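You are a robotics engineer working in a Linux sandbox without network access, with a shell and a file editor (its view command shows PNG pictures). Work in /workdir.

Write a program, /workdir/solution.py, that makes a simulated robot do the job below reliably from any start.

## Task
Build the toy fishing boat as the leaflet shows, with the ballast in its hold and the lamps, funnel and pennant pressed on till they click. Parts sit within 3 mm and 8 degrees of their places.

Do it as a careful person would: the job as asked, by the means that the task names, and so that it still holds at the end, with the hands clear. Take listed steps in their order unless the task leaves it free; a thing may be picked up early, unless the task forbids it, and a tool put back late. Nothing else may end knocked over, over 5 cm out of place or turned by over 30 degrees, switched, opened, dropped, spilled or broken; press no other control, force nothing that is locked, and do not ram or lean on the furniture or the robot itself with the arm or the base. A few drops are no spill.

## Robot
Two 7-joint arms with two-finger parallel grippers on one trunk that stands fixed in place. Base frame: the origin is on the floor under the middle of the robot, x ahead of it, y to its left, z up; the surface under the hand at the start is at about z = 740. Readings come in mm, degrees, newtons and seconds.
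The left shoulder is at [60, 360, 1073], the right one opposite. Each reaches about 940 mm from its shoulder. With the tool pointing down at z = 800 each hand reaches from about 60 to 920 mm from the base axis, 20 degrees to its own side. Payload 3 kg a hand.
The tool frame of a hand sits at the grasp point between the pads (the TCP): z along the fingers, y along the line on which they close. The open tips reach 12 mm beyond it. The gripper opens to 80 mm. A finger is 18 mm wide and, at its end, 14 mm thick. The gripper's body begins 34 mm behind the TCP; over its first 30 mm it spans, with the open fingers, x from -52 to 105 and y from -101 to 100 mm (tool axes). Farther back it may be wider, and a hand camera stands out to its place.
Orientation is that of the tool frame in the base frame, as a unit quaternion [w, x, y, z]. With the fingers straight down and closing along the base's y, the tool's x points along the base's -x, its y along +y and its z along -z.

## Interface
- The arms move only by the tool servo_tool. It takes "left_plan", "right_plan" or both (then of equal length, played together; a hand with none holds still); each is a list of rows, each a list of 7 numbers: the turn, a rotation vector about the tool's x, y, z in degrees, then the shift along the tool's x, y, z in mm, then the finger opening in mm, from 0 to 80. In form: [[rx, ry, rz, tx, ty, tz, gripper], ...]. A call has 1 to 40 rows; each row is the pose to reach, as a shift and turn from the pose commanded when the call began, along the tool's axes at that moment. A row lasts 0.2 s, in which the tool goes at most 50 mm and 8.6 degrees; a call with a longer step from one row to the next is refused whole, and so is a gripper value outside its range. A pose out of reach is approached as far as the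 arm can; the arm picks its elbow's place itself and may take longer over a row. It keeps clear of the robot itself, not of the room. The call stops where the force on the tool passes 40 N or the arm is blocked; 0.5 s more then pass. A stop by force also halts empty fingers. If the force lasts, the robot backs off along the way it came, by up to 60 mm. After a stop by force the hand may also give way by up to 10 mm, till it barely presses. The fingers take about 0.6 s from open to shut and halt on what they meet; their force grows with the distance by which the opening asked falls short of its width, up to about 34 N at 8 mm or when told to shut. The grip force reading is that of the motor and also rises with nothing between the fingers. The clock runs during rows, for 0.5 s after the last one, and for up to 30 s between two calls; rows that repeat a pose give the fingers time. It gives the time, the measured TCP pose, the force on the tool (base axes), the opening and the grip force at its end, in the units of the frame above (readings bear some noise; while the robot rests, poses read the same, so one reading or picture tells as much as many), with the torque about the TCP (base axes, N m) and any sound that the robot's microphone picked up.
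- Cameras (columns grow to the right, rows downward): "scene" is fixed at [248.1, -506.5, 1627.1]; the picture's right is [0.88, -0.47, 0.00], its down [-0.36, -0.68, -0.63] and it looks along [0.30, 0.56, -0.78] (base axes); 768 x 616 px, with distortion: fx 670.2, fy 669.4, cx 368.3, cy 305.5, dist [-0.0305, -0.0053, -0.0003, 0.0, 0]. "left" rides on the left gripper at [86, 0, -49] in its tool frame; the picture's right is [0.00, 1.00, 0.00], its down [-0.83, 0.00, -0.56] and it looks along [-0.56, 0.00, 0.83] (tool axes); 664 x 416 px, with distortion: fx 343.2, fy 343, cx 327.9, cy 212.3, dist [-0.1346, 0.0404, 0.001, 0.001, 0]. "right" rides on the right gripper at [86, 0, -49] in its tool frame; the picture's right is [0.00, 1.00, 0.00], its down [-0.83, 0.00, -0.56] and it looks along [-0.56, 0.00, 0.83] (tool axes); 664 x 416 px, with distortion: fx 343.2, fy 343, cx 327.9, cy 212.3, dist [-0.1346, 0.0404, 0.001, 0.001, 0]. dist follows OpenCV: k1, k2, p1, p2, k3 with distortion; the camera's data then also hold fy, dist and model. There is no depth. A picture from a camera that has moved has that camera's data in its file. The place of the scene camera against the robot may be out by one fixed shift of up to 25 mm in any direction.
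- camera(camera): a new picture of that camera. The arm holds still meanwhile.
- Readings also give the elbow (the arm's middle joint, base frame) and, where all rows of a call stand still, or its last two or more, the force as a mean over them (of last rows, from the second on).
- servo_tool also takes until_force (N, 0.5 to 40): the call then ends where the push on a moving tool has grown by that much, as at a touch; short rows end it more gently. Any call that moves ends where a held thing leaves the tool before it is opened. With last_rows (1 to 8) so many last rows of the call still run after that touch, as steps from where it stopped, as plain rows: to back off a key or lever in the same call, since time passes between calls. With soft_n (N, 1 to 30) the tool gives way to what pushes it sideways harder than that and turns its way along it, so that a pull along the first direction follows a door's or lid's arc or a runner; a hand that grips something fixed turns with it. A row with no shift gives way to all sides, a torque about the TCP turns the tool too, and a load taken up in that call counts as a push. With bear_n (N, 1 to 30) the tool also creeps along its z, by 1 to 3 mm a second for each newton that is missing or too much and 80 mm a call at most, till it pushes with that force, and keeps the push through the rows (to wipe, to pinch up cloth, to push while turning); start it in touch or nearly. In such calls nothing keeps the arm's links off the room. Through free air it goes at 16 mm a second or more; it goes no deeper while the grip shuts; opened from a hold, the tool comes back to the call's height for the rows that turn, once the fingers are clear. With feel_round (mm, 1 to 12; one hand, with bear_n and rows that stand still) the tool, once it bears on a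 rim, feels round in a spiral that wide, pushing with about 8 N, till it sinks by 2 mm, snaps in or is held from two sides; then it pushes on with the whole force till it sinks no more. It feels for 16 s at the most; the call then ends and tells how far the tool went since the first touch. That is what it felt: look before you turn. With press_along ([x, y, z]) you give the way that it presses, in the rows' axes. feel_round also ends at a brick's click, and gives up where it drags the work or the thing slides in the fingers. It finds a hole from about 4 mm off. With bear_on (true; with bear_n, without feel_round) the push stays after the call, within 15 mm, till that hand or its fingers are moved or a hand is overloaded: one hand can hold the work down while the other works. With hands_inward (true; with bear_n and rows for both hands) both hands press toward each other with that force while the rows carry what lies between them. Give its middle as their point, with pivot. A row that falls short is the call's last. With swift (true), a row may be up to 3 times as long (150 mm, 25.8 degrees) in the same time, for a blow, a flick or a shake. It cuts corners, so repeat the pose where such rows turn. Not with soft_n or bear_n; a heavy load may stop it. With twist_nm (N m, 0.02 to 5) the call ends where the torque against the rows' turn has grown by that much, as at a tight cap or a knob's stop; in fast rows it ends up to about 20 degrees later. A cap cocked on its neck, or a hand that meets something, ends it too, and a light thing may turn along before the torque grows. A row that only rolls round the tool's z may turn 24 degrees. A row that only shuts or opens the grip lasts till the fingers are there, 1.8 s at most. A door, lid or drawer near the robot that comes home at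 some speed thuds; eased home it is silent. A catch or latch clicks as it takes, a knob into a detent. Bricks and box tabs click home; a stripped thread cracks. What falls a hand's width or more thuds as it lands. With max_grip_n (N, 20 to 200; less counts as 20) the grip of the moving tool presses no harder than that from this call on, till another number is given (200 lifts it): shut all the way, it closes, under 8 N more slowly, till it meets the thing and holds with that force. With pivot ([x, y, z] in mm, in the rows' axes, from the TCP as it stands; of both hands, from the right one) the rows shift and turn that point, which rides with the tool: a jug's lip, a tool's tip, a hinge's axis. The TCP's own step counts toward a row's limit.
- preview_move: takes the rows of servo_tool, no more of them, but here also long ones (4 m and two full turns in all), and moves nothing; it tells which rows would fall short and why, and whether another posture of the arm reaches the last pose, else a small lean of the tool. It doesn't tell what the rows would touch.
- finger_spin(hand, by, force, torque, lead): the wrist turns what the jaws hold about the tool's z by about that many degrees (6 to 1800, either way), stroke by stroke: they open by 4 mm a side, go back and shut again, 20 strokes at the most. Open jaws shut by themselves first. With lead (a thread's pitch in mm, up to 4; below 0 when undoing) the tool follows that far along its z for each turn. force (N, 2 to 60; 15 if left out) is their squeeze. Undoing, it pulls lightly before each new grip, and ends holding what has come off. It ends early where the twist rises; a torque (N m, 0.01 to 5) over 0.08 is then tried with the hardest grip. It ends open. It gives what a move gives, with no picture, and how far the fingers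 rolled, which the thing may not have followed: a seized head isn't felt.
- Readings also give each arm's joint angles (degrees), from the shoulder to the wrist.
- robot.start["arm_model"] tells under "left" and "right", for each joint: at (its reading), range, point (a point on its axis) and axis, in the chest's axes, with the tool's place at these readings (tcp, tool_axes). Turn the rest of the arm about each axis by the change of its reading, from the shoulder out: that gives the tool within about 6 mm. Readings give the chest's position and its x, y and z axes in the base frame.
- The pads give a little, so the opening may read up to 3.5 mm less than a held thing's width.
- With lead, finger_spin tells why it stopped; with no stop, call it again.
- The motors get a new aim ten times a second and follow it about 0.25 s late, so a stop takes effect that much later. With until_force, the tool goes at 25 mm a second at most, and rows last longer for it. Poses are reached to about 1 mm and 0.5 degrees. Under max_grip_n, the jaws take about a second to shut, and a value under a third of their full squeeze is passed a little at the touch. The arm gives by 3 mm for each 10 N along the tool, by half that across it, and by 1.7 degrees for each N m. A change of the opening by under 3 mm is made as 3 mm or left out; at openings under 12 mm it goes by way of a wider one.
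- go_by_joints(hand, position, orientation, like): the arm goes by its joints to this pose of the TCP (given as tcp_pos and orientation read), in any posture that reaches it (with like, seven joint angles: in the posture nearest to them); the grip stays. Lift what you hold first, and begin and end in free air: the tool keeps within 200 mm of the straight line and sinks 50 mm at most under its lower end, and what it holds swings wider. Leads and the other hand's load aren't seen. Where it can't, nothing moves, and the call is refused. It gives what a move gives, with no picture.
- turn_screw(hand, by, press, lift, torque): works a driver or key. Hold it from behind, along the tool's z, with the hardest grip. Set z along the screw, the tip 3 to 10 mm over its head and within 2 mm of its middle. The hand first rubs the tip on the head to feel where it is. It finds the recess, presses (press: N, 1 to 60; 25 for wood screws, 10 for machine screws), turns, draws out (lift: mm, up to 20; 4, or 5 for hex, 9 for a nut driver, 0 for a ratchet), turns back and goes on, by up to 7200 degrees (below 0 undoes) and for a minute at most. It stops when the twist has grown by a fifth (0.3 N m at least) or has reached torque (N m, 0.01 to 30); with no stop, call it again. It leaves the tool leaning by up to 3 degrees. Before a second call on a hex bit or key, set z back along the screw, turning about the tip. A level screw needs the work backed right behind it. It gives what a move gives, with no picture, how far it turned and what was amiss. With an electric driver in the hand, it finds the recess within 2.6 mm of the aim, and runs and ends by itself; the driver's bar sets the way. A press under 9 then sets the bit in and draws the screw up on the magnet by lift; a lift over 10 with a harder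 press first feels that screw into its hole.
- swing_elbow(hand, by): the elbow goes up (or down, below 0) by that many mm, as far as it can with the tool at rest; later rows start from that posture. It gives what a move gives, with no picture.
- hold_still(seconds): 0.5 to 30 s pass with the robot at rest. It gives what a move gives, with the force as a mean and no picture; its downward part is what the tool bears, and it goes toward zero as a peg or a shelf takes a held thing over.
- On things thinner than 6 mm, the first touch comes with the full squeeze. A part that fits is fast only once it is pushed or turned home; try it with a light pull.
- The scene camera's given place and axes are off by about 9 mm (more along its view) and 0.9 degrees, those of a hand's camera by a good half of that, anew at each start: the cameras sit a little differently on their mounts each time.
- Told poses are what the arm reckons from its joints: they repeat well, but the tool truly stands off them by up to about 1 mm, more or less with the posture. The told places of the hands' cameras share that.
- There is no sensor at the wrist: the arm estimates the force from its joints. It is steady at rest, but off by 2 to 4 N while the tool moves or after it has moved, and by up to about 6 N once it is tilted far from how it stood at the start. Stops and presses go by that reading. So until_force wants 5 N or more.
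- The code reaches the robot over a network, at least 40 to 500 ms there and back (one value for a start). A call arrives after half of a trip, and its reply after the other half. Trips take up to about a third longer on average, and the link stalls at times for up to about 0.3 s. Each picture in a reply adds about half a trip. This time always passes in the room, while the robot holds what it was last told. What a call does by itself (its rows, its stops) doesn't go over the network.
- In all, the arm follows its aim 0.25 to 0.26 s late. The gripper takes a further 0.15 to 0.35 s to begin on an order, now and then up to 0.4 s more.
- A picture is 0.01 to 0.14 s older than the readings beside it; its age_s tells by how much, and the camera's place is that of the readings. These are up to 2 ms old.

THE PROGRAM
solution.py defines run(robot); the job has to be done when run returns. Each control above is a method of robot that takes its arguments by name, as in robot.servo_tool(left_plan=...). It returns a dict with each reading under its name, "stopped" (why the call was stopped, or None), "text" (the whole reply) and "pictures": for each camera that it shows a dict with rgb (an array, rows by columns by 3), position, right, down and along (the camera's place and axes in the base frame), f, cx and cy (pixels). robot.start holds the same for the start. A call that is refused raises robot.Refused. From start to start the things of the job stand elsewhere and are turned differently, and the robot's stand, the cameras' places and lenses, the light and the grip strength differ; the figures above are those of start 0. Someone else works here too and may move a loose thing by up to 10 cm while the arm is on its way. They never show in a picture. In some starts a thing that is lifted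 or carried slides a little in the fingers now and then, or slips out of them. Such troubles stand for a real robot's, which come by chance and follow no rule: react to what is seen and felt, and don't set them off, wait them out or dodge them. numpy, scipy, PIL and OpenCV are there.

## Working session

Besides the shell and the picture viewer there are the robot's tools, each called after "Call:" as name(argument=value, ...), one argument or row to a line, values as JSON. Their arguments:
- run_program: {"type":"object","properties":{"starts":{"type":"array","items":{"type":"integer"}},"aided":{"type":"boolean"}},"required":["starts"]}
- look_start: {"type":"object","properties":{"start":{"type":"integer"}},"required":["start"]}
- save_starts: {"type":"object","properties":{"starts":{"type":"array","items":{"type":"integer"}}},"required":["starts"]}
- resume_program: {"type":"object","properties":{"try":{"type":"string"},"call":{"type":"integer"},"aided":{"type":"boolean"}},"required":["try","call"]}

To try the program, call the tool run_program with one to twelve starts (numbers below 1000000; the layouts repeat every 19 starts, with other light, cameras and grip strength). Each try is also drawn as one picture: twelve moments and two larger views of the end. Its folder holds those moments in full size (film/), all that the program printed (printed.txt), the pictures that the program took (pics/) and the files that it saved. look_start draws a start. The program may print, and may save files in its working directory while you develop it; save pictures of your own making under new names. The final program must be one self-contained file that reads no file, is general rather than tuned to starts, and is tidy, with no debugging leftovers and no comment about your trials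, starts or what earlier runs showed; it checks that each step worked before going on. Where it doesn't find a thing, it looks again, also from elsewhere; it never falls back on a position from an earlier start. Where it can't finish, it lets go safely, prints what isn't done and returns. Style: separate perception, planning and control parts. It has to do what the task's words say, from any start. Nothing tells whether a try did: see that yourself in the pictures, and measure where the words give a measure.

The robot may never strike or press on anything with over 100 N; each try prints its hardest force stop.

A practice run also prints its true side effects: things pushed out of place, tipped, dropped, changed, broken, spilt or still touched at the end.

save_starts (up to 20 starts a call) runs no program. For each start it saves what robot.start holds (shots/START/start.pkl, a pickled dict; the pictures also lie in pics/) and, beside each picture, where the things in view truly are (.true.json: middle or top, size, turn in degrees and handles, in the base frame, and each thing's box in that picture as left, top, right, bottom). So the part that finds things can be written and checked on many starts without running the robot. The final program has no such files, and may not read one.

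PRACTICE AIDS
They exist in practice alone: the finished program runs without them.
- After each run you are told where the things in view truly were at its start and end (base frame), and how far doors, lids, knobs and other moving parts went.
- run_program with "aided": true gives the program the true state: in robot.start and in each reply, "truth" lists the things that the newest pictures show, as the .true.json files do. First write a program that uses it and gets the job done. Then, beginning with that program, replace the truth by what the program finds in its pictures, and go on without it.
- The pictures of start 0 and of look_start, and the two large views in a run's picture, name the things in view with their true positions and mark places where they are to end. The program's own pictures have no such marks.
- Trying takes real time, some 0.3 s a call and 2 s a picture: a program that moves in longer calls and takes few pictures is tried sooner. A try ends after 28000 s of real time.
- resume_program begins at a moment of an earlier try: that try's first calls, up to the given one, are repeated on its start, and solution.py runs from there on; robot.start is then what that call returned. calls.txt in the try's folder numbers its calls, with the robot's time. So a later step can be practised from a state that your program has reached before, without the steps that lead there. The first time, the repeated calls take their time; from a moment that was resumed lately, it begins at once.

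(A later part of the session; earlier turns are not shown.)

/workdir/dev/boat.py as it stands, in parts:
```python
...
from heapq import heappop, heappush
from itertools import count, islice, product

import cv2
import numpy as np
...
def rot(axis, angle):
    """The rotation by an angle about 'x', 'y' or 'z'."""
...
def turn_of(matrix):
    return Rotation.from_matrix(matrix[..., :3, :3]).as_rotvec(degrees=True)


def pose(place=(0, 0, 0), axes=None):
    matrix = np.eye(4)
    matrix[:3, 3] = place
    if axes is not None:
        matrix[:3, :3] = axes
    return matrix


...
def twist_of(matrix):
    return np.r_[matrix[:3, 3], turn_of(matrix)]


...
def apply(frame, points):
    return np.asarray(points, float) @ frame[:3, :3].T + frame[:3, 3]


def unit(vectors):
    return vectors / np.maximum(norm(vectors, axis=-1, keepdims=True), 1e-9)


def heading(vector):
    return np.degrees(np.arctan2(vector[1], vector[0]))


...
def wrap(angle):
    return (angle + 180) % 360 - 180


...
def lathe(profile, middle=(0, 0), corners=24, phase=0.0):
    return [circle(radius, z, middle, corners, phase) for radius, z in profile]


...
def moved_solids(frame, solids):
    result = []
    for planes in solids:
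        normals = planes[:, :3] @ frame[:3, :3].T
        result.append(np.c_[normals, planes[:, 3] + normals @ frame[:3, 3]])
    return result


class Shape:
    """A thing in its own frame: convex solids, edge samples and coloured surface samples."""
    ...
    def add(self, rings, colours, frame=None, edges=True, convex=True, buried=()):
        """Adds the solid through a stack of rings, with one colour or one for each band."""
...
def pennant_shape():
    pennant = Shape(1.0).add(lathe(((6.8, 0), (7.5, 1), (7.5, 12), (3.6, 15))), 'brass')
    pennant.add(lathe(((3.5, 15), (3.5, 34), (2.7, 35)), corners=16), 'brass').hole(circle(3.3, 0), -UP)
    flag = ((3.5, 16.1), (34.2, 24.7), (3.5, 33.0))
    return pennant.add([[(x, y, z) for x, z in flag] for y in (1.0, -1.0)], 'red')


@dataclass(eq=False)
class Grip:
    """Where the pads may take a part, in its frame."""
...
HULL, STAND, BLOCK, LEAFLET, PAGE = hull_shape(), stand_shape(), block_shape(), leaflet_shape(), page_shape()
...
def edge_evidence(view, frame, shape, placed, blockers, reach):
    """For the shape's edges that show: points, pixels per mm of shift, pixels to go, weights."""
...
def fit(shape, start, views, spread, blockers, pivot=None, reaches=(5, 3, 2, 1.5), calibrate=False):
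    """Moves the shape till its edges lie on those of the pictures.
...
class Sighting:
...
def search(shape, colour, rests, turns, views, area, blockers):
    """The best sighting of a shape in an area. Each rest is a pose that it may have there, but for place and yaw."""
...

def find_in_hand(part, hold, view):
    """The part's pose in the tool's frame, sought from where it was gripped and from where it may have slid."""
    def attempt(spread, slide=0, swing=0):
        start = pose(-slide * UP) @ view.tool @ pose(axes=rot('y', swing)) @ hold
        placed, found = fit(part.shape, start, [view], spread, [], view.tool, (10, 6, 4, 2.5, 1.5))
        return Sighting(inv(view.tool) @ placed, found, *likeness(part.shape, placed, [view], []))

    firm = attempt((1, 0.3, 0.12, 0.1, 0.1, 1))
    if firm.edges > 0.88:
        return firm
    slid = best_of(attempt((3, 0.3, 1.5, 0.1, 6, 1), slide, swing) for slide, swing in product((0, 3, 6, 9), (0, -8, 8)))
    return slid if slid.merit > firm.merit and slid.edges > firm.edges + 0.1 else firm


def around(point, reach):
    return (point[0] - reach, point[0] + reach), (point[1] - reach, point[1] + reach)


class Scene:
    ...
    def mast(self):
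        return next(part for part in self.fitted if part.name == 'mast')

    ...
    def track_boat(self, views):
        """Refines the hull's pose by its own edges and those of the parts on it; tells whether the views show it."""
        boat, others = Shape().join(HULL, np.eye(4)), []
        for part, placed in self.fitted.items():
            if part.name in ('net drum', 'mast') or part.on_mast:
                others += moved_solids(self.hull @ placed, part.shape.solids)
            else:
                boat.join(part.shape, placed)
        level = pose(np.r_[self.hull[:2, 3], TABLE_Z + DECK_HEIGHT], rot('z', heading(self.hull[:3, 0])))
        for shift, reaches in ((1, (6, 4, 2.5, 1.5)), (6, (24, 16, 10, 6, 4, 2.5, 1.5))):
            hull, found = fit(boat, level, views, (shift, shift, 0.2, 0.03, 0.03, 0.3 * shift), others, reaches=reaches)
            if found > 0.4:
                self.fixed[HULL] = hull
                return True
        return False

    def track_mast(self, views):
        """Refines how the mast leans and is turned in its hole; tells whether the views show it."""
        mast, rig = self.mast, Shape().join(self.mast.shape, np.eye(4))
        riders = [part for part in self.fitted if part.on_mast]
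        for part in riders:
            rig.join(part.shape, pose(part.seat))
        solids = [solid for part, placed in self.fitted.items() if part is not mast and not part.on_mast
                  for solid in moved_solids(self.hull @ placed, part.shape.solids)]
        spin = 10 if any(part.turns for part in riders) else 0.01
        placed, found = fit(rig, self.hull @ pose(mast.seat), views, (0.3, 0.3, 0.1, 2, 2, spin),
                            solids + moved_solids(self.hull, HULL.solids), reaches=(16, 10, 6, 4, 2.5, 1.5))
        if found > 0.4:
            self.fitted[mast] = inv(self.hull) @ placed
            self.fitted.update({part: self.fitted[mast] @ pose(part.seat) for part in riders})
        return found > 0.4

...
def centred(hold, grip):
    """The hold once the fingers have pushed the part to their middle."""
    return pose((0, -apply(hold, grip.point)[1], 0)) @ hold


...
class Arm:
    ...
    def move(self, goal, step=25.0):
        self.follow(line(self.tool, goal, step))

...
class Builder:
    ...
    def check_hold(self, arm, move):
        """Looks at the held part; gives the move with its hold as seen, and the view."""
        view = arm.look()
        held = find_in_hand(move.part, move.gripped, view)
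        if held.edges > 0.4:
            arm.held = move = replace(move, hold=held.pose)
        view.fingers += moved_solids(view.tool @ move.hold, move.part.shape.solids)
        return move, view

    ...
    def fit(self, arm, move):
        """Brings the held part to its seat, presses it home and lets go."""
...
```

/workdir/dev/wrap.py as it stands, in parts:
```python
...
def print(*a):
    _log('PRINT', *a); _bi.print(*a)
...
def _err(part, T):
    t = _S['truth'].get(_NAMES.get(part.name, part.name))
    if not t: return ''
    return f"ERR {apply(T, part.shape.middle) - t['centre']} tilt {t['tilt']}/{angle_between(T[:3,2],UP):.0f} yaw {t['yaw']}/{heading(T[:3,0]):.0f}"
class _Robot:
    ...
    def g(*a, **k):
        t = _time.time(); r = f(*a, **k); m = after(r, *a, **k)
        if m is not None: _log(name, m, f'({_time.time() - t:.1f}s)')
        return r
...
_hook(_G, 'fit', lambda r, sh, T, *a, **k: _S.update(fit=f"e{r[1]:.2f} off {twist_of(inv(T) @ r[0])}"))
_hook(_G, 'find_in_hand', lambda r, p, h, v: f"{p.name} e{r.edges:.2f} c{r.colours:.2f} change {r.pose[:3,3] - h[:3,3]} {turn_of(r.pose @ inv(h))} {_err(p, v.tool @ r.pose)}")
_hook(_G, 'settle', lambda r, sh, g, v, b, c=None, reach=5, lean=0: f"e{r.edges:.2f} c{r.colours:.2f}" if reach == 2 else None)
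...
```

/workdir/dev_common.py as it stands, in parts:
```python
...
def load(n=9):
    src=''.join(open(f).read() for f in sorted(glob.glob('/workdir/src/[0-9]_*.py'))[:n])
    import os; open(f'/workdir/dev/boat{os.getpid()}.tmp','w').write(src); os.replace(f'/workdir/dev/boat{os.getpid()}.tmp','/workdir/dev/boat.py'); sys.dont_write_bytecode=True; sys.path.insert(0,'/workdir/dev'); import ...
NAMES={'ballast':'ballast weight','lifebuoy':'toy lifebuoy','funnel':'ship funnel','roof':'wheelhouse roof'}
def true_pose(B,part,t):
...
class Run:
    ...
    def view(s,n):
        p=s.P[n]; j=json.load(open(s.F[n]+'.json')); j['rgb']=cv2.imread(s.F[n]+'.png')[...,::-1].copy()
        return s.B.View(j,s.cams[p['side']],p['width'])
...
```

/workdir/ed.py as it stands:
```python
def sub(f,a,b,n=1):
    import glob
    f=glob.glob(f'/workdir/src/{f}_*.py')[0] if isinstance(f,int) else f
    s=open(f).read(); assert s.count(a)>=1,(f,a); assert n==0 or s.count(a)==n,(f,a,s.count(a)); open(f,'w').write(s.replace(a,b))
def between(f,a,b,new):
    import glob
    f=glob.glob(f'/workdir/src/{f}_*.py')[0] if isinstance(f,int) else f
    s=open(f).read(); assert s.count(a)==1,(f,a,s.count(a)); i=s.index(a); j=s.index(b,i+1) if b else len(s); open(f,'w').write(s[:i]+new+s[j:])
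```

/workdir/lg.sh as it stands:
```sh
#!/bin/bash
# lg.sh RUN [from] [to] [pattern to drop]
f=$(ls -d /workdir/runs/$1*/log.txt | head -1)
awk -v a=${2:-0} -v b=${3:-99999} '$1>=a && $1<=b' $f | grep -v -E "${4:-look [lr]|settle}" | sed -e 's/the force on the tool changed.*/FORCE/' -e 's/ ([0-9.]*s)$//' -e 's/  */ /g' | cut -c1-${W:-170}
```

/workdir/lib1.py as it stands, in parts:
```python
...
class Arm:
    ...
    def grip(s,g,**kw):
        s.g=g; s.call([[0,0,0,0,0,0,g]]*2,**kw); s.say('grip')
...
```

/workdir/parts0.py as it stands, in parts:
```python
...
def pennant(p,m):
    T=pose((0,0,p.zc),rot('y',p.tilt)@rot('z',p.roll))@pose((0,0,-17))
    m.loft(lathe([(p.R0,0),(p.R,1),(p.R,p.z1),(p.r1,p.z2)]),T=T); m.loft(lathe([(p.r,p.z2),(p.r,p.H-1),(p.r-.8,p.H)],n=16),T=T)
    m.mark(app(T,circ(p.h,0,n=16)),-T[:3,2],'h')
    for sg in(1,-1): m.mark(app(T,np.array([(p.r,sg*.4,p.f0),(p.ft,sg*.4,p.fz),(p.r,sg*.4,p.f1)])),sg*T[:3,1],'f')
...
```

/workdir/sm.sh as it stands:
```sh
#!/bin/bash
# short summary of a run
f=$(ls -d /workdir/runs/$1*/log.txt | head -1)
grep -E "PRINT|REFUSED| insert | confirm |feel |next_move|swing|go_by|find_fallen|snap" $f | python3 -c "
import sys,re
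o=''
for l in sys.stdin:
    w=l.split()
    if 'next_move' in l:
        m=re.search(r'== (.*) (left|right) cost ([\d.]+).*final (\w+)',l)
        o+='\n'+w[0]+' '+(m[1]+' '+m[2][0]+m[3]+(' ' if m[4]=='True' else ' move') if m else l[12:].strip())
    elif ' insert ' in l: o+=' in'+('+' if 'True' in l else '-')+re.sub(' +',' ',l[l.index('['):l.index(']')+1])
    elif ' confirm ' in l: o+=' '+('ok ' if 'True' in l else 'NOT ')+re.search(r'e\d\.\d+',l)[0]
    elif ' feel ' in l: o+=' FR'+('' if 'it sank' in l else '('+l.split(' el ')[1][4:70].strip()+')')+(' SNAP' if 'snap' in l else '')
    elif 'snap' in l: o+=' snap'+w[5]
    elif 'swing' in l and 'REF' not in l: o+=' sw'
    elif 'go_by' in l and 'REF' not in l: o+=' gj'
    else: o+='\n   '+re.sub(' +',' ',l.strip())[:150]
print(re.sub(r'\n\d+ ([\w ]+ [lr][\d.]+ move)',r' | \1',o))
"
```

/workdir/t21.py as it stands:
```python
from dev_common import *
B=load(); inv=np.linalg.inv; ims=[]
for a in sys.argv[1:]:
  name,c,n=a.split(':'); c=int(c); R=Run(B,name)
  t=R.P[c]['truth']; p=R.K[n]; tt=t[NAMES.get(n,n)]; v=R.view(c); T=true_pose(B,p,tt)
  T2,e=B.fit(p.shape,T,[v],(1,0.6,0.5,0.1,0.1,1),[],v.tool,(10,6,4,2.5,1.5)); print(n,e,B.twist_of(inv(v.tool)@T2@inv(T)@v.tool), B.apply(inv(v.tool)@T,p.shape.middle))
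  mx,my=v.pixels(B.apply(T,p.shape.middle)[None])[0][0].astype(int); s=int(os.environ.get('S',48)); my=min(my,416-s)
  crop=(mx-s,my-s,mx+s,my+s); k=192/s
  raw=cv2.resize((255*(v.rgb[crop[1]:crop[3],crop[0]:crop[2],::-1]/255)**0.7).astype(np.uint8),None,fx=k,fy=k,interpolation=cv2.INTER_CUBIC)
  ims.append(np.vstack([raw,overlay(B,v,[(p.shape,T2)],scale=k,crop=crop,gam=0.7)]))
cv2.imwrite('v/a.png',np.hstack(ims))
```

View /workdir/v/a.png

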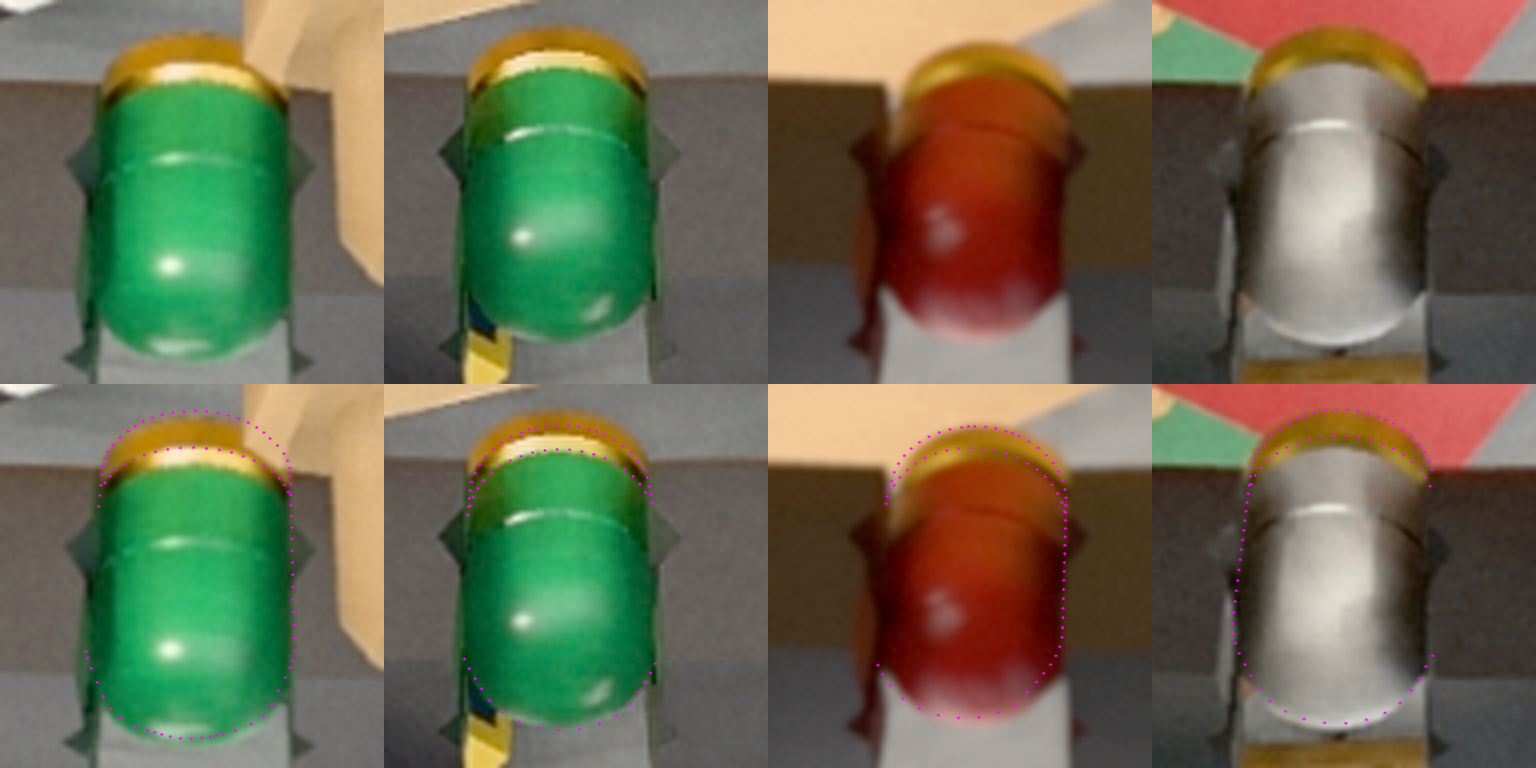

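```bash
cd /workdir && python3 - <<'EOF'
from ed import *
between(3,"def find_in_hand(","def around(",'''def find_in_hand(part, grip, hold, view):
    """An upright part's pose in the tool's frame, sought from where it was gripped and from where it may have slid."""
    gripped = view.tool @ hold
    ahead = unit(np.cross(view.tool[:3, 1], gripped[:3, 2]))
    pivot = pose(apply(gripped, grip.point), np.array([ahead, np.cross(gripped[:3, 2], ahead), gripped[:3, 2]]).T)
    spin = 5 if part.turns and not grip.across and grip.around[2] else 0.7

    def attempt(shift=0, slide=0, swing=None):
        start = pivot @ pose((shift, 0, -slide), rot('y', swing or 0)) @ inv(pivot) @ gripped
        spread = (0.7, 0.3, 1 if slide else 0.12, 0.1, 0.1 if swing is None else 2, spin)
        placed, found = fit(part.shape, start, [view], spread, [], pivot, (6, 4, 2.5, 1.5))
        off = twist_of(inv(pivot) @ placed @ inv(gripped) @ pivot)
        oddness = 0.02 * off[0] ** 2 + 0.1 * bool(slide) + 0.06 * (swing is not None) + 0.012 * abs(off[4])
        return found - oddness, found, inv(view.tool) @ placed

    attempts = [attempt(shift) for shift in (0, -1, 1, -2, 2)]
    if max(one[0] for one in attempts) < 0.85:
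        attempts += [attempt(0, slide, swing) for slide, swing in product((0, 2, 4, 6, 9), (None, -8, -3, 3, 8))]
    _, found, placed = max(attempts, key=lambda one: one[0])
    return Sighting(placed, found)


''')
sub(6,"find_in_hand(move.part, move.gripped, view)","find_in_hand(move.part, move.grip, move.gripped, view)")
sub('/workdir/dev/wrap.py',"lambda r, p, h, v: f\"{p.name} e{r.edges:.2f} c{r.colours:.2f} change","lambda r, p, g, h, v: f\"{p.name} e{r.edges:.2f} G{_err(p, v.tool @ h)} change")
EOF
cat > t22.py <<'EOF'
# in-hand fits from the true pose, perturbed
from dev_common import *
import re
B=load(); inv=np.linalg.inv; rng=np.random.default_rng(0); only=os.environ.get('P','')
for name in sys.argv[1:]:
    R=Run(B,name); L=open(R.dir+'/log.txt').read()
    hand=[(int(m[1]),m[2]) for m in re.finditer(r'^\s*(\d+) +[\d.]+ find_in_hand (.*?) e\d',L,re.M)]
    seen=set(); hand=[h for h in hand if not (h[1] in seen or seen.add(h[1]))]
    for c,n in hand:
        t=R.P[c]['truth']; p=R.K[n]; tt=t.get(NAMES.get(n,n))
        if not tt or tt['tilt']>2 or not re.search(only,n): continue
        v=R.view(c); T=true_pose(B,p,tt); g=min(p.grips,key=lambda g:abs(g.width-R.P[c]['width']-0.7)+0.05*np.linalg.norm(B.apply(T,g.point)-v.tool[:3,3]))
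        h=B.centred(inv(v.tool)@T,g); ax=B.rot('z',B.heading(v.tool[:3,0])); out=''; t0=time.time()
        for dx,dz in ((0,0),(1,0),(-1,0),(0,3)):
            s=B.find_in_hand(p,g,inv(v.tool)@B.pose(ax@(dx,0,dz))@v.tool@h,v); S=v.tool@s.pose
            e=(B.apply(S,(0,0,0))-B.apply(T,(0,0,0)))@ax; r=B.turn_of(S@inv(T))@ax
            out+=f" | e{s.edges:.2f} x{e[0]:4.1f} z{e[2]:4.1f} p{r[1]:3.0f}"+(f" s{r[2]:2.0f}" if p.turns else '')
        print(name[4:],n[:9].ljust(9),out,f'{(time.time()-t0)/4:.1f}s',flush=True)
EOF
P='lamp|tub|pennant' python3 t22.py 023_start0 025_start1 026_start2 026_start3 026_start4
```

```text
start0 starboard  | e0.82 x-0.1 z-0.0 p -0 | e0.80 x-0.0 z 0.0 p  0 | e0.83 x-0.1 z-0.0 p -0 | e0.79 x-0.4 z-0.6 p  0 0.3s
start0 port lamp  | e0.80 x-0.5 z-0.0 p -0 | e0.77 x-0.5 z 0.0 p  0 | e0.83 x-1.6 z-0.0 p -0 | e0.92 x 1.1 z 3.0 p -0 0.2s
start0 roof lamp  | e0.86 x 0.9 z-0.0 p  0 | e0.86 x 0.9 z-0.0 p  0 | e0.86 x 0.9 z-0.0 p  0 | e0.83 x-0.0 z-0.7 p  0 0.2s
start0 lookout t  | e0.78 x 0.7 z 0.1 p -0 | e0.81 x 1.0 z 0.1 p  0 | e0.77 x 0.1 z-0.1 p -0 | e0.75 x 0.3 z-0.1 p -0 0.3s
start0 pennant    | e0.60 x 0.5 z-0.0 p -0 s 0 | e0.60 x 0.5 z-0.0 p -0 s 0 | e0.61 x 0.5 z-0.0 p -0 s 0 | e0.55 x-0.1 z-0.9 p -0 s 1 0.3s
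start1 starboard  | e0.87 x 0.8 z 0.0 p  0 | e0.87 x 0.9 z 0.0 p  0 | e0.88 x 0.8 z 0.0 p  0 | e0.80 x-0.1 z-0.7 p  0 0.1s
start1 port lamp  | e0.81 x 1.6 z-0.0 p -0 | e0.81 x 1.6 z-0.0 p -0 | e0.81 x 1.6 z-0.0 p -0 | e0.81 x 0.3 z-1.5 p -0 0.2s
start1 roof lamp  | e0.89 x-0.4 z 0.0 p  0 | e0.90 x-0.4 z 0.0 p  0 | e0.87 x-0.4 z 0.0 p  0 | e0.80 x 0.2 z 0.7 p -0 0.1s
start1 lookout t  | e0.93 x 0.0 z-0.0 p  0 | e0.92 x 0.2 z 0.0 p  0 | e0.93 x 0.0 z-0.0 p  0 | e0.93 x 0.0 z 0.0 p  0 0.1s
start1 pennant    | e0.72 x 0.1 z-2.0 p -0 s-0 | e0.69 x 3.0 z 0.0 p  0 s 1 | e0.64 x-0.7 z-2.8 p  0 s 2 | e0.63 x 0.4 z-1.9 p  0 s 2 0.3s
start2 port lamp  | e0.70 x 0.8 z 0.0 p  0 | e0.70 x 0.8 z 0.0 p  0 | e0.70 x 0.7 z 0.0 p  0 | e0.80 x 2.7 z 3.0 p  0 0.2s
start2 roof lamp  | e0.80 x 2.0 z-0.0 p -0 | e0.81 x 2.1 z-0.0 p  0 | e0.78 x-0.7 z-2.4 p -0 | e0.79 x-0.3 z-2.2 p  0 0.2s
start2 lookout t  | e0.78 x 2.2 z-0.0 p  0 | e0.78 x 2.2 z-0.0 p  0 | e0.71 x-0.7 z-2.5 p  0 | e0.90 x 0.8 z-1.4 p -2 0.2s
start2 pennant    | e0.59 x 0.2 z-2.4 p  0 s-1 | e0.56 x 2.2 z 0.0 p -0 s-0 | e0.60 x-0.6 z-3.0 p  0 s-1 | e0.64 x-0.2 z-2.9 p  0 s-1 0.3s
start3 starboard  | e0.79 x-0.4 z-0.0 p -0 | e0.79 x-0.4 z-0.0 p -0 | e0.79 x-0.4 z-0.0 p -0 | e0.82 x 0.3 z 0.5 p -0 0.3s
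start3 port lamp  | e0.91 x 0.7 z 0.0 p  0 | e0.90 x 0.7 z 0.1 p  0 | e0.90 x 0.7 z 0.0 p -0 | e0.80 x-0.0 z 0.0 p  0 0.1s
start3 roof lamp  | e0.86 x 1.1 z-0.0 p  0 | e0.86 x 1.1 z-0.0 p  0 | e0.86 x 1.1 z-0.0 p  0 | e0.79 x 0.1 z-1.1 p -0 0.2s
start3 lookout t  | e0.86 x 1.7 z-0.2 p -0 | e0.87 x 1.7 z-0.2 p -0 | e0.86 x 1.7 z-0.2 p -0 | e0.84 x 0.3 z-0.8 p  0 0.2s
start3 pennant    | e0.65 x-0.0 z 0.0 p -0 s 0 | e0.65 x 0.1 z 0.0 p  0 s 0 | e0.65 x-0.3 z-0.0 p -0 s 1 | e0.64 x-0.3 z-0.4 p -0 s 0 0.3s
start4 port lamp  | e0.73 x-0.4 z 0.0 p  0 | e0.73 x-0.4 z 0.0 p  0 | e0.73 x-0.4 z 0.0 p  0 | e0.82 x 1.8 z 3.0 p -0 0.3s
```

```bash
cd /workdir && grep -H "find_in_hand pennant" runs/02[356]*/log.txt | awk '{print $1,$2}' | sort -u -k1,1; S=90 python3 t21.py 026_start3:462:pennant 026_start2:$(grep -m1 "find_in_hand pennant" runs/026_start2/log.txt | awk '{print $1}'):pennant 025_start1:537:pennant 023_start0:$(grep -m1 "find_in_hand pennant" runs/023_start0/log.txt | awk '{print $1}'):pennant
```

```text
runs/023_start0/log.txt: 423
runs/025_start1/log.txt: 537
runs/026_start2/log.txt: 397
runs/026_start3/log.txt: 462
pennant 0.6268656716417911 [-0.13  0.03 -0.05 -0.    0.    0.26] [12.78  5.24 -0.12]
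pennant 0.5405405405405406 [ 1.59 -0.07  0.44 -0.    0.    0.09] [12.15  3.33 -1.13]
pennant 0.5 [ 1.75 -0.31  0.49  0.    0.   -0.3 ] [11.35 -6.   -5.97]
pennant 0.5102040816326531 [ 0.31 -0.06  0.3   0.   -0.    0.28] [11.83 -5.83 -0.11]
```

View /workdir/v/a.png

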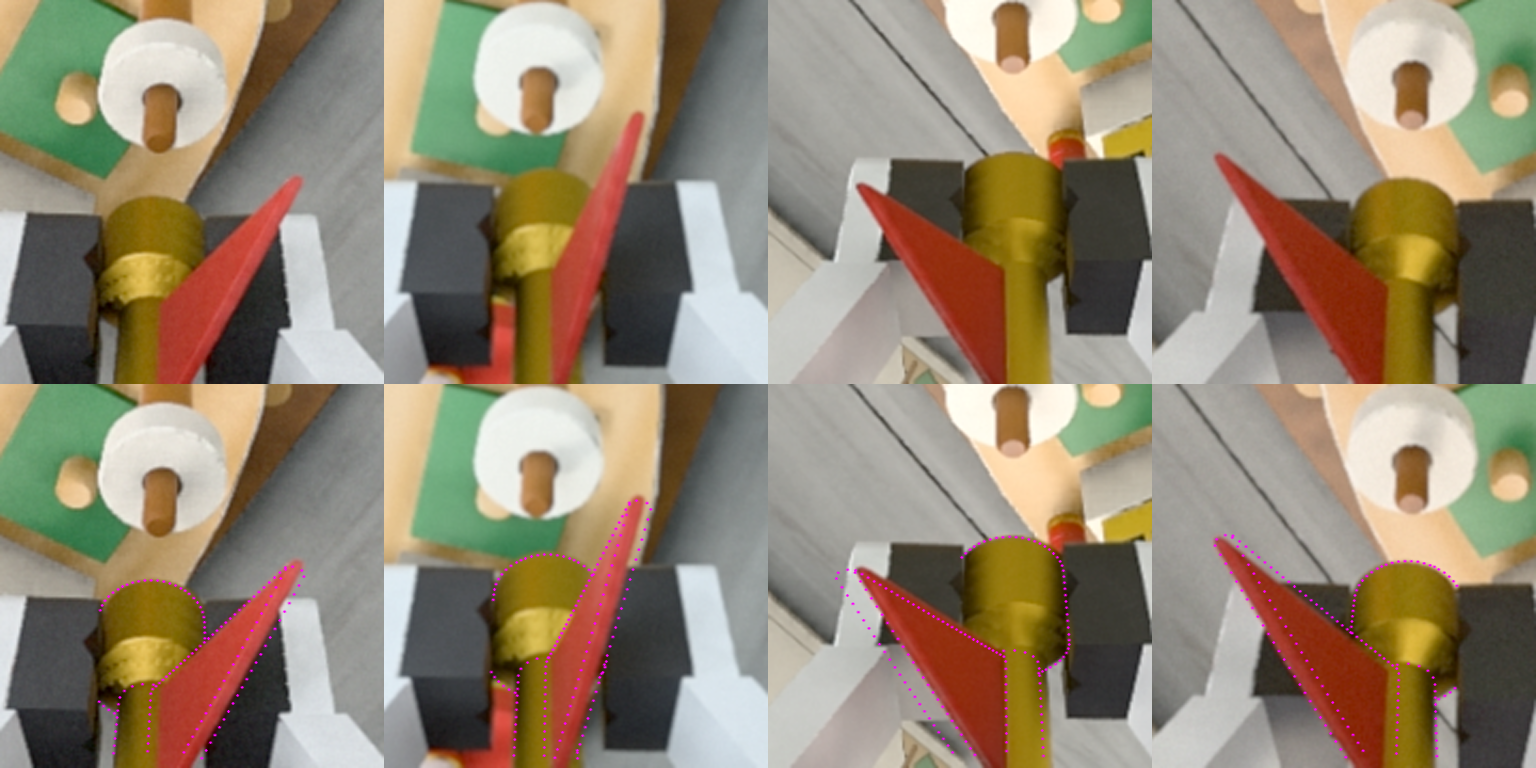

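```bash
cd /workdir && cat > t23.py <<'EOF'
from dev_common import *
import re
B=load(); inv=np.linalg.inv; D=[]
for name in ('023_start0','025_start1','026_start2','026_start3'):
    R=Run(B,name); L=open(R.dir+'/log.txt').read(); p=R.K['pennant']
    c0=int(re.search(r'^\s*(\d+).*next_move == pennant',L,re.M)[1]); cs=[c for c in R.P if c>c0 and 'pennant' in R.P[c]['truth'] and R.P[c]['truth']['pennant']['tilt']<5]
    cs=cs[:4]+cs[-1:]
    for c in cs: D.append((name,c,R.view(c),true_pose(B,p,R.P[c]['truth']['pennant'])))
def shape(tx,tz,z0,z1,th,tw):
    s=B.Shape(1.0).add(B.lathe(((6.8,0),(7.5,1),(7.5,12),(3.6,15))),'brass').add(B.lathe(((3.5,15),(3.5,34),(2.7,35)),corners=16),'brass')
    n=len(s.edges); s.add([[(x,y,z) for x,z in ((3.5,z0),(tx,tz-tw),(tx,tz+tw),(3.5,z1))] for y in (th,-th)],'red'); s.edges[n:,12]=0; return s
def score(x,verbose=False):
    s=shape(*x); tot=0
    for name,c,v,T in D:
        T2,e=B.fit(s,T,[v],(1,1,.5,.5,.5,3),[],None,(8,5,3,2,1.5))
        pts,sl,gap,w=B.edge_evidence(v,v.frame,s,T2,v.fingers,3); tot+=np.mean(np.where(w>0,np.exp(-(gap/1.0)**2),0))
        if verbose: print(name,c,f'{e:.2f}',B.twist_of(inv(T)@T2))
    return tot/len(D)
x=np.array([33.5,24.7,16.1,33,0.6,0.2]); best=score(x)
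for step in (0.5,0.25):
  for _ in range(2):
    for i in range(6):
        for d in (1,-1):
            y=x.copy(); y[i]+=d*step*(0.4 if i>3 else 1)
            if y[4]>0.05 and y[5]>0.01 and (s:=score(y))>best: x,best=y,s; break
    print(x,best,flush=True)
score(x,True)
EOF
python3 t23.py
```

```text
[34.  25.2 16.1 32.5  0.6  0.2] 0.6011429344718506
[34.  25.2 16.1 32.5  0.6  0.2] 0.6011429344718506
[34.   25.2  16.35 32.75  0.6   0.2 ] 0.6035827804839242
[34.   25.2  16.35 32.75  0.6   0.2 ] 0.6035827804839242
023_start0 414 0.53 [-0.27  0.41  0.06 -0.05 -0.05  0.66]
023_start0 416 0.52 [-0.13  0.39  0.05 -0.14 -0.04  0.78]
023_start0 418 0.67 [-0.04  0.31  0.14 -0.15  0.05 -0.11]
023_start0 423 0.77 [ 0.59  0.06 -0.04 -0.03 -0.08 -0.75]
023_start0 425 0.74 [-0.02  0.56  0.08 -0.05 -0.14 -1.05]
025_start1 527 0.70 [ 0.42  1.64  0.01 -0.05 -0.02 -0.55]
025_start1 529 0.71 [ 0.21  1.2   0.05 -0.03 -0.03 -0.57]
025_start1 531 0.70 [ 0.49  1.07 -0.07  0.06 -0.09 -0.8 ]
025_start1 537 0.41 [ 1.65 -1.03 -0.52  0.03 -0.08  2.92]
025_start1 568 0.85 [ 1.84 -0.89 -0.37  0.21  0.02 -0.93]
026_start2 389 0.64 [-0.34  0.91  0.02 -0.13 -0.06 -0.37]
026_start2 391 0.82 [0.03 1.07 0.03 0.09 0.09 0.28]
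026_start2 397 0.80 [ 1.55  0.81 -0.31  0.02  0.11 -0.1 ]
026_start2 399 0.50 [ 1.51  1.18 -0.39 -0.11 -0.01 -3.17]
026_start2 411 0.77 [ 1.62  0.38 -0.19 -0.07  0.05  0.14]
026_start3 452 0.63 [ 0.1   0.26  0.02 -0.   -0.03 -0.26]
026_start3 454 0.65 [ 0.12  0.17  0.02  0.05 -0.03 -0.43]
026_start3 456 0.73 [ 0.39  0.32 -0.    0.09  0.13  0.31]
026_start3 462 0.86 [ 0.11 -0.29  0.   -0.08 -0.    1.07]
026_start3 469 0.84 [ 0.36 -1.07 -0.    0.05  0.14  0.36]
```

```bash
cd /workdir && python3 - <<'EOF'
from ed import *
between(2,"    flag = ((3.5, 16.1)","@dataclass(eq=False)\nclass Grip",'''    flag, staff = ((3.5, 16.3), (34, 25), (34, 25.4), (3.5, 32.7)), len(pennant.edges)
    pennant.add([[(x, y, z) for x, z in flag] for y in (0.6, -0.6)], 'red').edges[staff:, 12] = 0
    return pennant


''')
between(3,"    spin = 5 if part.turns and not","def around(",'''    spins = (0, -3, 3, -7, 7) if part.turns and not grip.across and grip.around[2] else (0,)

    def attempt(shift, spin, slide=0, swing=None):
        start = pivot @ pose((shift, 0, -slide), rot('y', swing or 0) @ rot('z', spin)) @ inv(pivot) @ gripped
        spread = (0.7, 0.3, 1 if slide else 0.12, 0.1, 0.1 if swing is None else 2, 0.6 * len(spins))
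        placed, found = fit(part.shape, start, [view], spread, [], pivot, (6, 4, 2.5, 1.5))
        off = twist_of(inv(pivot) @ placed @ inv(gripped) @ pivot)
        oddness = 0.02 * off[0] ** 2 + 0.1 * bool(slide) + 0.06 * (swing is not None) + 0.012 * abs(off[4])
        return found - oddness, off[5], Sighting(inv(view.tool) @ placed, found)

    merit, spin, best = max((attempt(*how) for how in product((0, -1, 1, -2, 2), spins)), key=itemgetter(0))
    others = product((0,), (spin,), (0, 2, 4, 6, 9), (None, -8, -3, 3, 8)) if merit < 0.85 else ()
    return max([(merit, spin, best)] + [attempt(*how) for how in others], key=itemgetter(0))[2]


''')
between(3,"        spin = 10 if any(part.turns","        if found > 0.4:\n            self.fitted[mast]",'''        solids += moved_solids(self.hull, HULL.solids)
        spins = (0, -4, 4, -9, 9, -16, 16) if any(part.turns for part in riders) else (0,)
        placed, found = max((fit(rig, self.hull @ pose(mast.seat, rot('z', spin)), views, (0.3, 0.3, 0.1, 2, 2, len(spins) - 0.99),
                                 solids, reaches=(16, 10, 6, 4, 2.5, 1.5)) for spin in spins), key=itemgetter(1))
''')
sub(1,"from itertools import count, islice, product\n","from itertools import count, islice, product\nfrom operator import itemgetter\n")
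EOF
P='pennant|hatch' python3 t22.py 023_start0 025_start1 026_start2 026_start3 026_start4; n=$(grep "next_move == mast" runs/026_start3/log.txt | head -1 | awk '{print $1}'); W=190 ./lg.sh 026_start3 $((n+5)) $((n+25)) "look [lr]|settle|route"
```

```text
start0 hatch cov  | e0.82 x 1.2 z-0.0 p  0 s-0 | e0.82 x 1.2 z-0.0 p  0 s-0 | e0.83 x 1.2 z-0.0 p  0 s-0 | e0.83 x 0.8 z-0.6 p -0 s-1 0.4s
start0 pennant    | e0.79 x 0.6 z 0.0 p -0 s-1 | e0.79 x 0.6 z 0.0 p -0 s-1 | e0.79 x 0.5 z 0.0 p -0 s-1 | e0.80 x-0.2 z-0.8 p -0 s-1 0.4s
start1 hatch cov  | e0.70 x 1.4 z-1.5 p  0 s-0 | e0.73 x 1.6 z-1.3 p  0 s-0 | e0.74 x 0.4 z-2.1 p  2 s-0 | e0.72 x 1.5 z-1.3 p  0 s-0 0.4s
start1 pennant    | e0.86 x-0.1 z-2.3 p -0 s-1 | e0.84 x 0.7 z-1.6 p -0 s-1 | e0.82 x-0.8 z-2.8 p -0 s-1 | e0.71 x-0.8 z-2.5 p  3 s 4 0.4s
start2 hatch cov  | e0.70 x 0.1 z-1.2 p  0 s-0 | e0.69 x 0.2 z-1.1 p  0 s-0 | e0.71 x-0.2 z-1.5 p  0 s-0 | e0.71 x 0.0 z-1.3 p  0 s-0 0.4s
start2 pennant    | e0.80 x 1.7 z-0.0 p  0 s 1 | e0.82 x 2.0 z-0.0 p  0 s 1 | e0.79 x-1.1 z-3.8 p  0 s-0 | e0.79 x-0.1 z-2.7 p  0 s 0 0.4s
start3 hatch cov  | e0.88 x 1.2 z-0.1 p  0 s-0 | e0.88 x 1.2 z-0.0 p  0 s-0 | e0.88 x 1.2 z-0.1 p  0 s-0 | e0.88 x 1.0 z-0.3 p  0 s-0 0.5s
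start3 pennant    | e0.88 x 0.2 z 0.0 p  0 s 1 | e0.85 x 0.2 z 0.0 p  0 s 1 | e0.85 x 0.0 z 0.0 p  0 s 1 | e0.89 x-0.4 z-0.4 p  0 s 1 0.5s
start4 hatch cov  | e0.88 x-0.5 z-0.0 p  0 s 0 | e0.84 x-0.4 z-0.0 p -0 s 0 | e0.89 x-0.5 z-0.0 p  0 s 0 | e0.90 x 0.3 z 0.8 p  0 s-0 0.4s
 373 991.0 servo r 15 7.0 [731.0, -277.5, 839.6] F [-0.8, 0.6, 0.8] w 26.9 q [ 2 38 6 99 -6 40 3] el -343
 374 992.6 servo r 2 [730.9, -277.6, 838.7] F [-0.6, 0.8, 0.9] w 11.1 q [ 2 38 6 99 -6 40 3] el -343
 375 994.8 servo r 7 [730.8, -277.6, 872.9] F [-1.0, 1.0, -0.6] w 11.1 q [ 1 35 6 100 -6 44 3] el -345
 376 998.9 servo r 16 [610.0, -174.1, 911.3] F [-1.2, 2.1, 0.0] w 11.1 q [ 22 18 -4 120 2 42 78] el -298
 377 998.9 find_in_hand mast e0.95 c0.82 change [ 2.46 -0.01 -0.61] [0. 1.09 0.02] ERR [-0.42 -0.6 -1.69] tilt 2/1 yaw -124.0/-75
 377 998.9 track_boat True [609.13 -51.08 796.98] -90.00 
 378 1001.0 servo r 3 [609.6, -175.1, 894.1] F [-0.2, 1.6, -0.2] w 11.1 q [ 23 19 -4 121 0 39 79] el -294
 379 1001.0 find_in_hand mast e0.78 c0.82 change [-0.17 -0.21 -0.02] [0.03 0.01 0.05] ERR [ 0.46 -2.38 -2.2 ] tilt 1/1 yaw -124.0/-75
 379 1001.0 track_boat True [609.11 -50.99 796.96] -89.96 
 380 1004.3 servo r 24 7.0 [609.8, -174.3, 887.5] F [-0.8, 2.6, 0.4] w 11.1 q [ 23 20 -4 121 1 39 78] el -293 stopped in row 9 (right hand): FORCE
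 381 1021.6 servo r 2 feel [608.6, -174.7, 886.4] F [1.6, -0.2, 7.3] w 11.1 q [ 23 20 -4 122 1 38 77] el -293 the right tool went since the first touch: [-1.6, -0.8, -1.1]
 381 1021.6 insert mast False [ 0.27 -0.72 25.14]
 382 1023.0 servo r 3 [606.0, -175.4, 888.5] F [-1.1, 1.1, -0.6] w 11.1 q [ 23 20 -4 122 1 38 77] el -295
 383 1023.0 find_in_hand mast e0.89 c0.85 change [ 2.43 0.17 -1.28] [-0.06 1.67 0.14] ERR [-0.6 -1.26 -1.84] tilt 2/2 yaw -116.0/-75
 383 1023.0 track_boat True [608.86 -51.05 796.97] -89.94 
 384 1026.8 servo r 24 7.0 [609.3, -172.1, 886.7] F [-0.4, 2.1, 0.1] w 11.1 q [ 24 20 -5 121 -1 38 80] el -291 stopped in row 10 (right hand): FORCE
 385 1044.2 servo r 2 feel [610.5, -171.1, 886.4] F [-2.9, 1.3, 7.9] w 11.1 q [ 24 21 -5 120 -1 39 80] el -290 the right tool went since the first touch: [1.4, 1.4, 0.0]
 385 1044.2 insert mast False [ 0.82 3.12 26.1 ]
 386 1045.6 servo r 3 [611.6, -171.1, 888.6] F [-0.5, 1.8, 0.0] w 11.1 q [ 24 20 -5 120 -1 39 80] el -290
 387 1045.6 find_in_hand mast e0.70 c0.82 change [ 3.3 -0.33 -1.19] [ 0.05 2.27 -0.07] ERR [-0.61 -0.64 -2.13] tilt 1/1 yaw -116.0/-75
 387 1045.6 track_boat True [608.47 -51.17 796.94] -89.76 
 388 1052.1 servo r 24 7.0 [610.2, -175.7, 863.0] F [-1.6, 0.5, -1.5] w 11.1 q [ 24 23 -5 121 -1 35 80] el -285
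 389 1054.1 servo r 6 7.0 [610.3, -175.4, 858.6] F [-1.6, 1.1, 3.1] w 11.1 q [ 24 24 -5 121 -1 35 80] el -285
 389 1054.1 insert mast True [ 0.44 -0.79 -2.06]
 390 1056.1 servo r 2 [610.2, -175.5, 858.6] F [-0.6, 1.4, -1.1] w 26.2 q [ 24 24 -5 121 -1 35 80] el -285
 391 1058.3 servo r 7 [609.1, -173.3, 911.1] F [-0.8, 1.0, -1.1] w 26.2 q [ 24 18 -5 121 -1 41 80] el -295
 392 1058.3 confirm mast True e0.86 off [-0.21 -0.03 -0.47 0.14 -0.4 0.6 ] ERR [-1.02 -0.17 -0.06] tilt 0/0 yaw -116.0/-75
 392 1058.3 next_move == lookout tub right cost 1.3 w24 [ 511. -429. 755.1] y148 t-12 > [ 609. -175.2 880.1] y75 t-12 final True
 393 1065.2 servo r 24 [550.0, -373.5, 910.8] F [-0.4, 1.0, -0.3] w 38.1 q [ -7 8 5 133 5 46 -102] el -369
```

```bash
cd /workdir && for r in 023_start0 025_start1 026_start2 026_start3; do echo $r; ./sm.sh $r | cut -c1-330; done
```

```text
023_start0
 sw
33 ballast r3.8  FR(the right tool went since the first touch: [0.0, 0.6, -0.9]) in+[ 0.17 1.2 -1.28] NOT e0.47
   51 152.4 PRINT ballast: it is not seen on its seat ok e0.63 | starboard lamp r11.3 move
69 starboard lamp r2.7  in+[-0.31 0.16 0.94] snap18 | port lamp r9.1 move
98 port lamp r2.7  in+[ 0.54 -0.17 1.69] snap18
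113 hatch cover l0.4  sw FR in+[-0.39 -1.54 -0.62] ok e0.74
   150 354.1 find_fallen net drum True [700.59 324.49 740.02] up [-0. -0. 1.] ERR [ 0.59 -0.51 0.02] tilt 0/0 yaw 121.0/121 (7.0s)
150 net drum l1.3  in+[ 0.3 -0.63 -0.36] ok e0.77
168 lifebuoy l0.0  in+[-0.03 -0.13 0.07] ok e0.86 | deck house l10.7 move
194 deck house l5.4  in+[ 0.33 0.29 -1.23] ok e1.00 | funnel l8.8 move | funnel l5.3 move
234 funnel l1.3  in+[ 0.02 -0.19 1.26] snap18
251 wheelhouse l0.8  in+[ 0.13 -0.83 -1.33] ok e0.70
267 roof r0.0  in+[-0.4 1.19 -1.29] ok e0.87 | roof lamp l5.5 move sw
301 roof lamp r1.0  FR in+[-0.2 -2.45 2.76] snap18
321 mast r0.0 
325 mast r0.0  sw in+[ 0.71 -0.27 -1.3 ] ok e0.73
343 lookout tub l0.4  in-[ 1.64 -1. 25.44] in-[ 0.64 -0.86 16.96] in-[ 1.48 -1.08 25.3 ] in-[ 1.79 -0.34 25.62] in-[-0.22 0.59 19.34] in+[-0.41 -0.72 -1.39] ok e0.64 | pennant r11.2 move
   378 857.0 PRINT pennant: there is no free way sw sw
   387 873.2 find_fallen pennant True [ 565.99 -289.44 748.86] up [-0.06 0.95 -0.3 ] ERR [ 1.46 -0.79 -2.14] tilt 99/107 yaw 109.0/110 (14.7s) | pennant r14.7 move | pennant r10.3 move sw
412 pennant r1.5 
414 pennant r1.4  in+[0.66 0.78 2.58] snap18
   430 980.3 PRINT The boat is built.
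   430 980.3 PRINT calls 430 pictures 117 clock 980.3 real 754
025_start1
 sw
33 ballast l6.3  in+[ 0.18 -0.06 -2.49] ok e0.79 | starboard lamp l6.8 move sw sw sw
   70 169.4 PRINT starboard lamp: the left arm fell short
   79 193.4 find_fallen starboard lamp True [466.12 159.27 745.88] up [ 0.99 0.14 -0.09] ERR [ 1.26 -1.05 -1.97] tilt 90/95 yaw 92.0/-119 (4.8s) | starboard lamp r7.5 move gj sw | starboard lamp r4.9 move
106 starboard lamp r0.1  sw FR in+[-1.53 -1.09 1.17] snap18 | port lamp r8.1 move | port lamp l4.8 move
155 port lamp r0.1  gj in+[0.11 0.15 1.14] snap18
175 hatch cover r0.0  gj
   187 462.2 PRINT hatch cover: the fingers did not shut on it NOT e0.00
   195 479.4 find_fallen hatch cover True [ 753.49 -343.76 734.67] up [0. 0.02 1. ] ERR [-0.41 -1.56 -4.84] tilt 0/1 yaw 153.0/153 (5.1s)
195 hatch cover r0.1  in+[ 0.13 -0.11 0.14] ok e0.92
210 net drum l0.6  in+[ 0.44 -0.56 -0.61] ok e0.76
226 lifebuoy l0.0  sw in+[ 0.34 0.14 -0.55] ok e0.82
242 deck house l2.7  FR(the left tool went since the first touch: [-0.8, 1.9, -2.3] stops) FR(the left tool went since the first touch: [-0.4, -2.4, -4.5] stops) FR in-[ 0.03 -0.37 22.3 ] FR FR FR(the left tool went since the first touch: [0.5, -0.5, -6.0] stops) in-[ 0.99 -3.29 29.47] FR FR(the left tool went since the first to
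   277 745.3 PRINT deck house: it does not go onto its seat sw gj NOT e0.28
   288 773.8 find_fallen deck house True [379.82 34.33 739.08] up [ 0. -0. 1.] ERR [ 0.81 -1.67 -0.92] tilt 0/0 yaw 133.0/133 (6.4s)
288 deck house l2.5  FR(the left tool went since the first touch: [-1.7, -1.1, -4.4] stops) FR in-[-0.44 -2.28 34.29] FR FR FR(the left tool went since the first touch: [-1.6, -0.9, -3.5] stops) in-[-0.46 -0.73 33.77] FR(the left tool went since the first touch: [-2.4, 4.2, -5.8] stops) FR FR in-[ 0.56 -2.38 26.9 ]
   324 946.9 PRINT deck house: it does not go onto its seat NOT e0.33
   332 967.0 find_fallen deck house True [382.22 32.07 738.87] up [ 0. -0. 1.] ERR [ 1.22 -0.93 -1.13] tilt 0/0 yaw 135.0/135 (6.3s)
332 deck house l2.5  in+[ 0.56 -0.52 -0.89] ok e0.95 | funnel l9.6 move | funnel r5.0 move | funnel r5.0 move
381 funnel r1.2  sw gj in+[0.12 0.83 1.14] snap18
402 wheelhouse l0.8  gj in+[ 0.47 -0.59 -1.28] ok e0.74
421 roof l1.0  sw FR in+[ 0.33 -1.45 -1.92] ok e0.67 | roof lamp r7.5 move
453 roof lamp l1.1  sw gj sw FR in+[0.9 0.46 0.96] snap18
475 mast r0.0  sw in+[ 0.5 -0.4 -1.83] ok e0.85
493 lookout tub r1.3  in+[ 0.78 -0.33 -2.13] ok e0.95 | pennant r9.7 move
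521 pennant r0.2  sw gj
527 pennant r0.3  in-[1.47 1.35 9.93] in-[-0.56 -0.38 10.8 ] in-[ 0.83 -1.14 10.56] in-[ 0.78 -0.07 10.9 ] in-[-0.16 0.76 10.68] in-[-0.55 0.28 10.72] in-[ 0.96 -2.26 10.77] in-[ 1.3 0.92 10.93] in+[0.78 1.85 1.16] snap18 sw
   570 1517.3 PRINT The boat is built.
   570 1517.3 PRINT calls 570 pictures 134 clock 1517.3 real 1256
026_start2
 sw sw
35 ballast r5.5  in+[ 0.07 -0.17 0.18] ok e0.50 | starboard lamp r8.9 move
64 starboard lamp r1.3  in+[0.36 0.12 0.02] snap18 | port lamp l11.8 move sw sw | port lamp l7.3 move
112 port lamp l1.8  FR in+[0.13 0.2 2.23] snap25
130 hatch cover r0.1  in+[-0.06 -0.07 1.02] ok e0.70
149 net drum l1.3  gj in+[ 0.42 -0.3 -0.57] ok e0.65
169 lifebuoy l0.0  in+[ 0.26 -0.47 -1.03] ok e0.87
184 deck house r2.7  sw in+[ 0.63 -0.57 -0.93] ok e1.00 sw
   225 543.2 find_fallen funnel True [765.93 21.36 751.98] up [ 1. -0. -0.] ERR [ 0.55 0.18 -0.02] tilt 90/90 yaw 11.0/-5 (15.5s) | funnel l9.7 move | funnel l5.6 move
250 funnel l1.6 
252 funnel l1.6  in+[-0.39 -0.38 1.09] snap18
267 wheelhouse l1.4  sw FR(the left tool went since the first touch: [-1.7, 3.5, -0.1]) in+[-1.33 3.81 -0.13] ok e0.59
286 roof l0.0  in+[ 0.21 -0.45 -0.91] ok e0.97 | roof lamp r6.5 move
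319 roof lamp r1.1  FR in+[-1.5 -1.16 2.68] snap25
337 mast r0.0  sw in+[ 0.14 0.74 -2. ] ok e0.72
354 lookout tub r0.0  gj in+[ 0.63 0.53 -1.87] ok e0.80 | pennant r10.9 move
387 pennant r1.4  in+[0.72 0.67 1.95] snap18 gj
   414 1002.4 PRINT The boat is built.
   414 1002.4 PRINT calls 414 pictures 104 clock 1002.4 real 747
026_start3
 sw
34 ballast r5.4  in+[0.8 0.41 0.23] ok e0.79 | starboard lamp r21.0 move | starboard lamp l11.8 move sw sw sw
85 starboard lamp r0.3  in+[0.23 0.24 2.1 ]
   108 319.1 PRINT starboard lamp: it does not click
   116 338.4 find_fallen starboard lamp True [ 553.4 -329.38 740.01] up [-0. 0. 1.] ERR [-0.59 -0.38 -0.09] tilt 0/0 yaw 123.0/-0 (0.6s)
116 starboard lamp r1.4  in+[-0.53 0.22 0.88] snap25 | port lamp r12.0 move | port lamp r8.4 move
157 port lamp r2.7  gj in+[ 0.42 -0.1 1.52] snap18
176 hatch cover r0.0  sw FR in+[-0.5 -1.96 -0.24] ok e0.80
194 net drum l2.6  sw gj in+[ 0.76 0.29 -0.5 ] ok e0.74
214 lifebuoy r0.9  sw in+[ 0.04 0.18 -0.58] ok e0.86
233 deck house l2.5  sw in+[ 0.33 -0.06 -0.4 ] ok e0.97 | funnel l7.3 move sw | funnel l4.0 move
278 funnel r0.1  gj in+[0.54 0.02 1.49] snap18
298 wheelhouse l2.2  in+[ 0.37 -0.1 -0.06] ok e0.91
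317 roof l3.1  sw in+[ 0.29 -0.07 0.07] ok e0.97 | roof lamp r7.3 move
348 roof lamp r2.7  gj FR in+[ 1.05 -1.71 1.8 ] snap25
368 mast r0.0  FR(the right tool went since the first touch: [-1.6, -0.8, -1.1]) in-[ 0.27 -0.72 25.14] FR(the right tool went since the first touch: [1.4, 1.4, 0.0]) in-[ 0.82 3.12 26.1 ] in+[ 0.44 -0.79 -2.06] ok e0.86
392 lookout tub r1.3  in-[-0.18 -0.45 25.65] in-[ 0.5 0.05 25.16] in-[ 0.11 -1.12 25.76] in-[ 0.75 0.11 25.39] in-[-1.06 -0.09 25.61] in-[ 0.94 -0.33 25.67] in-[-0.04 -1.6 25.4 ] in+[ 0.01 1.15 -1.76] ok e0.79 | pennant l11.2 move sw
445 pennant r1.4  sw
452 pennant r1.4  in+[0.29 0.73 2.07] snap18
   471 1249.4 PRINT The boat is built.
   471 1249.4 PRINT calls 471 pictures 113 clock 1249.4 real 886
```

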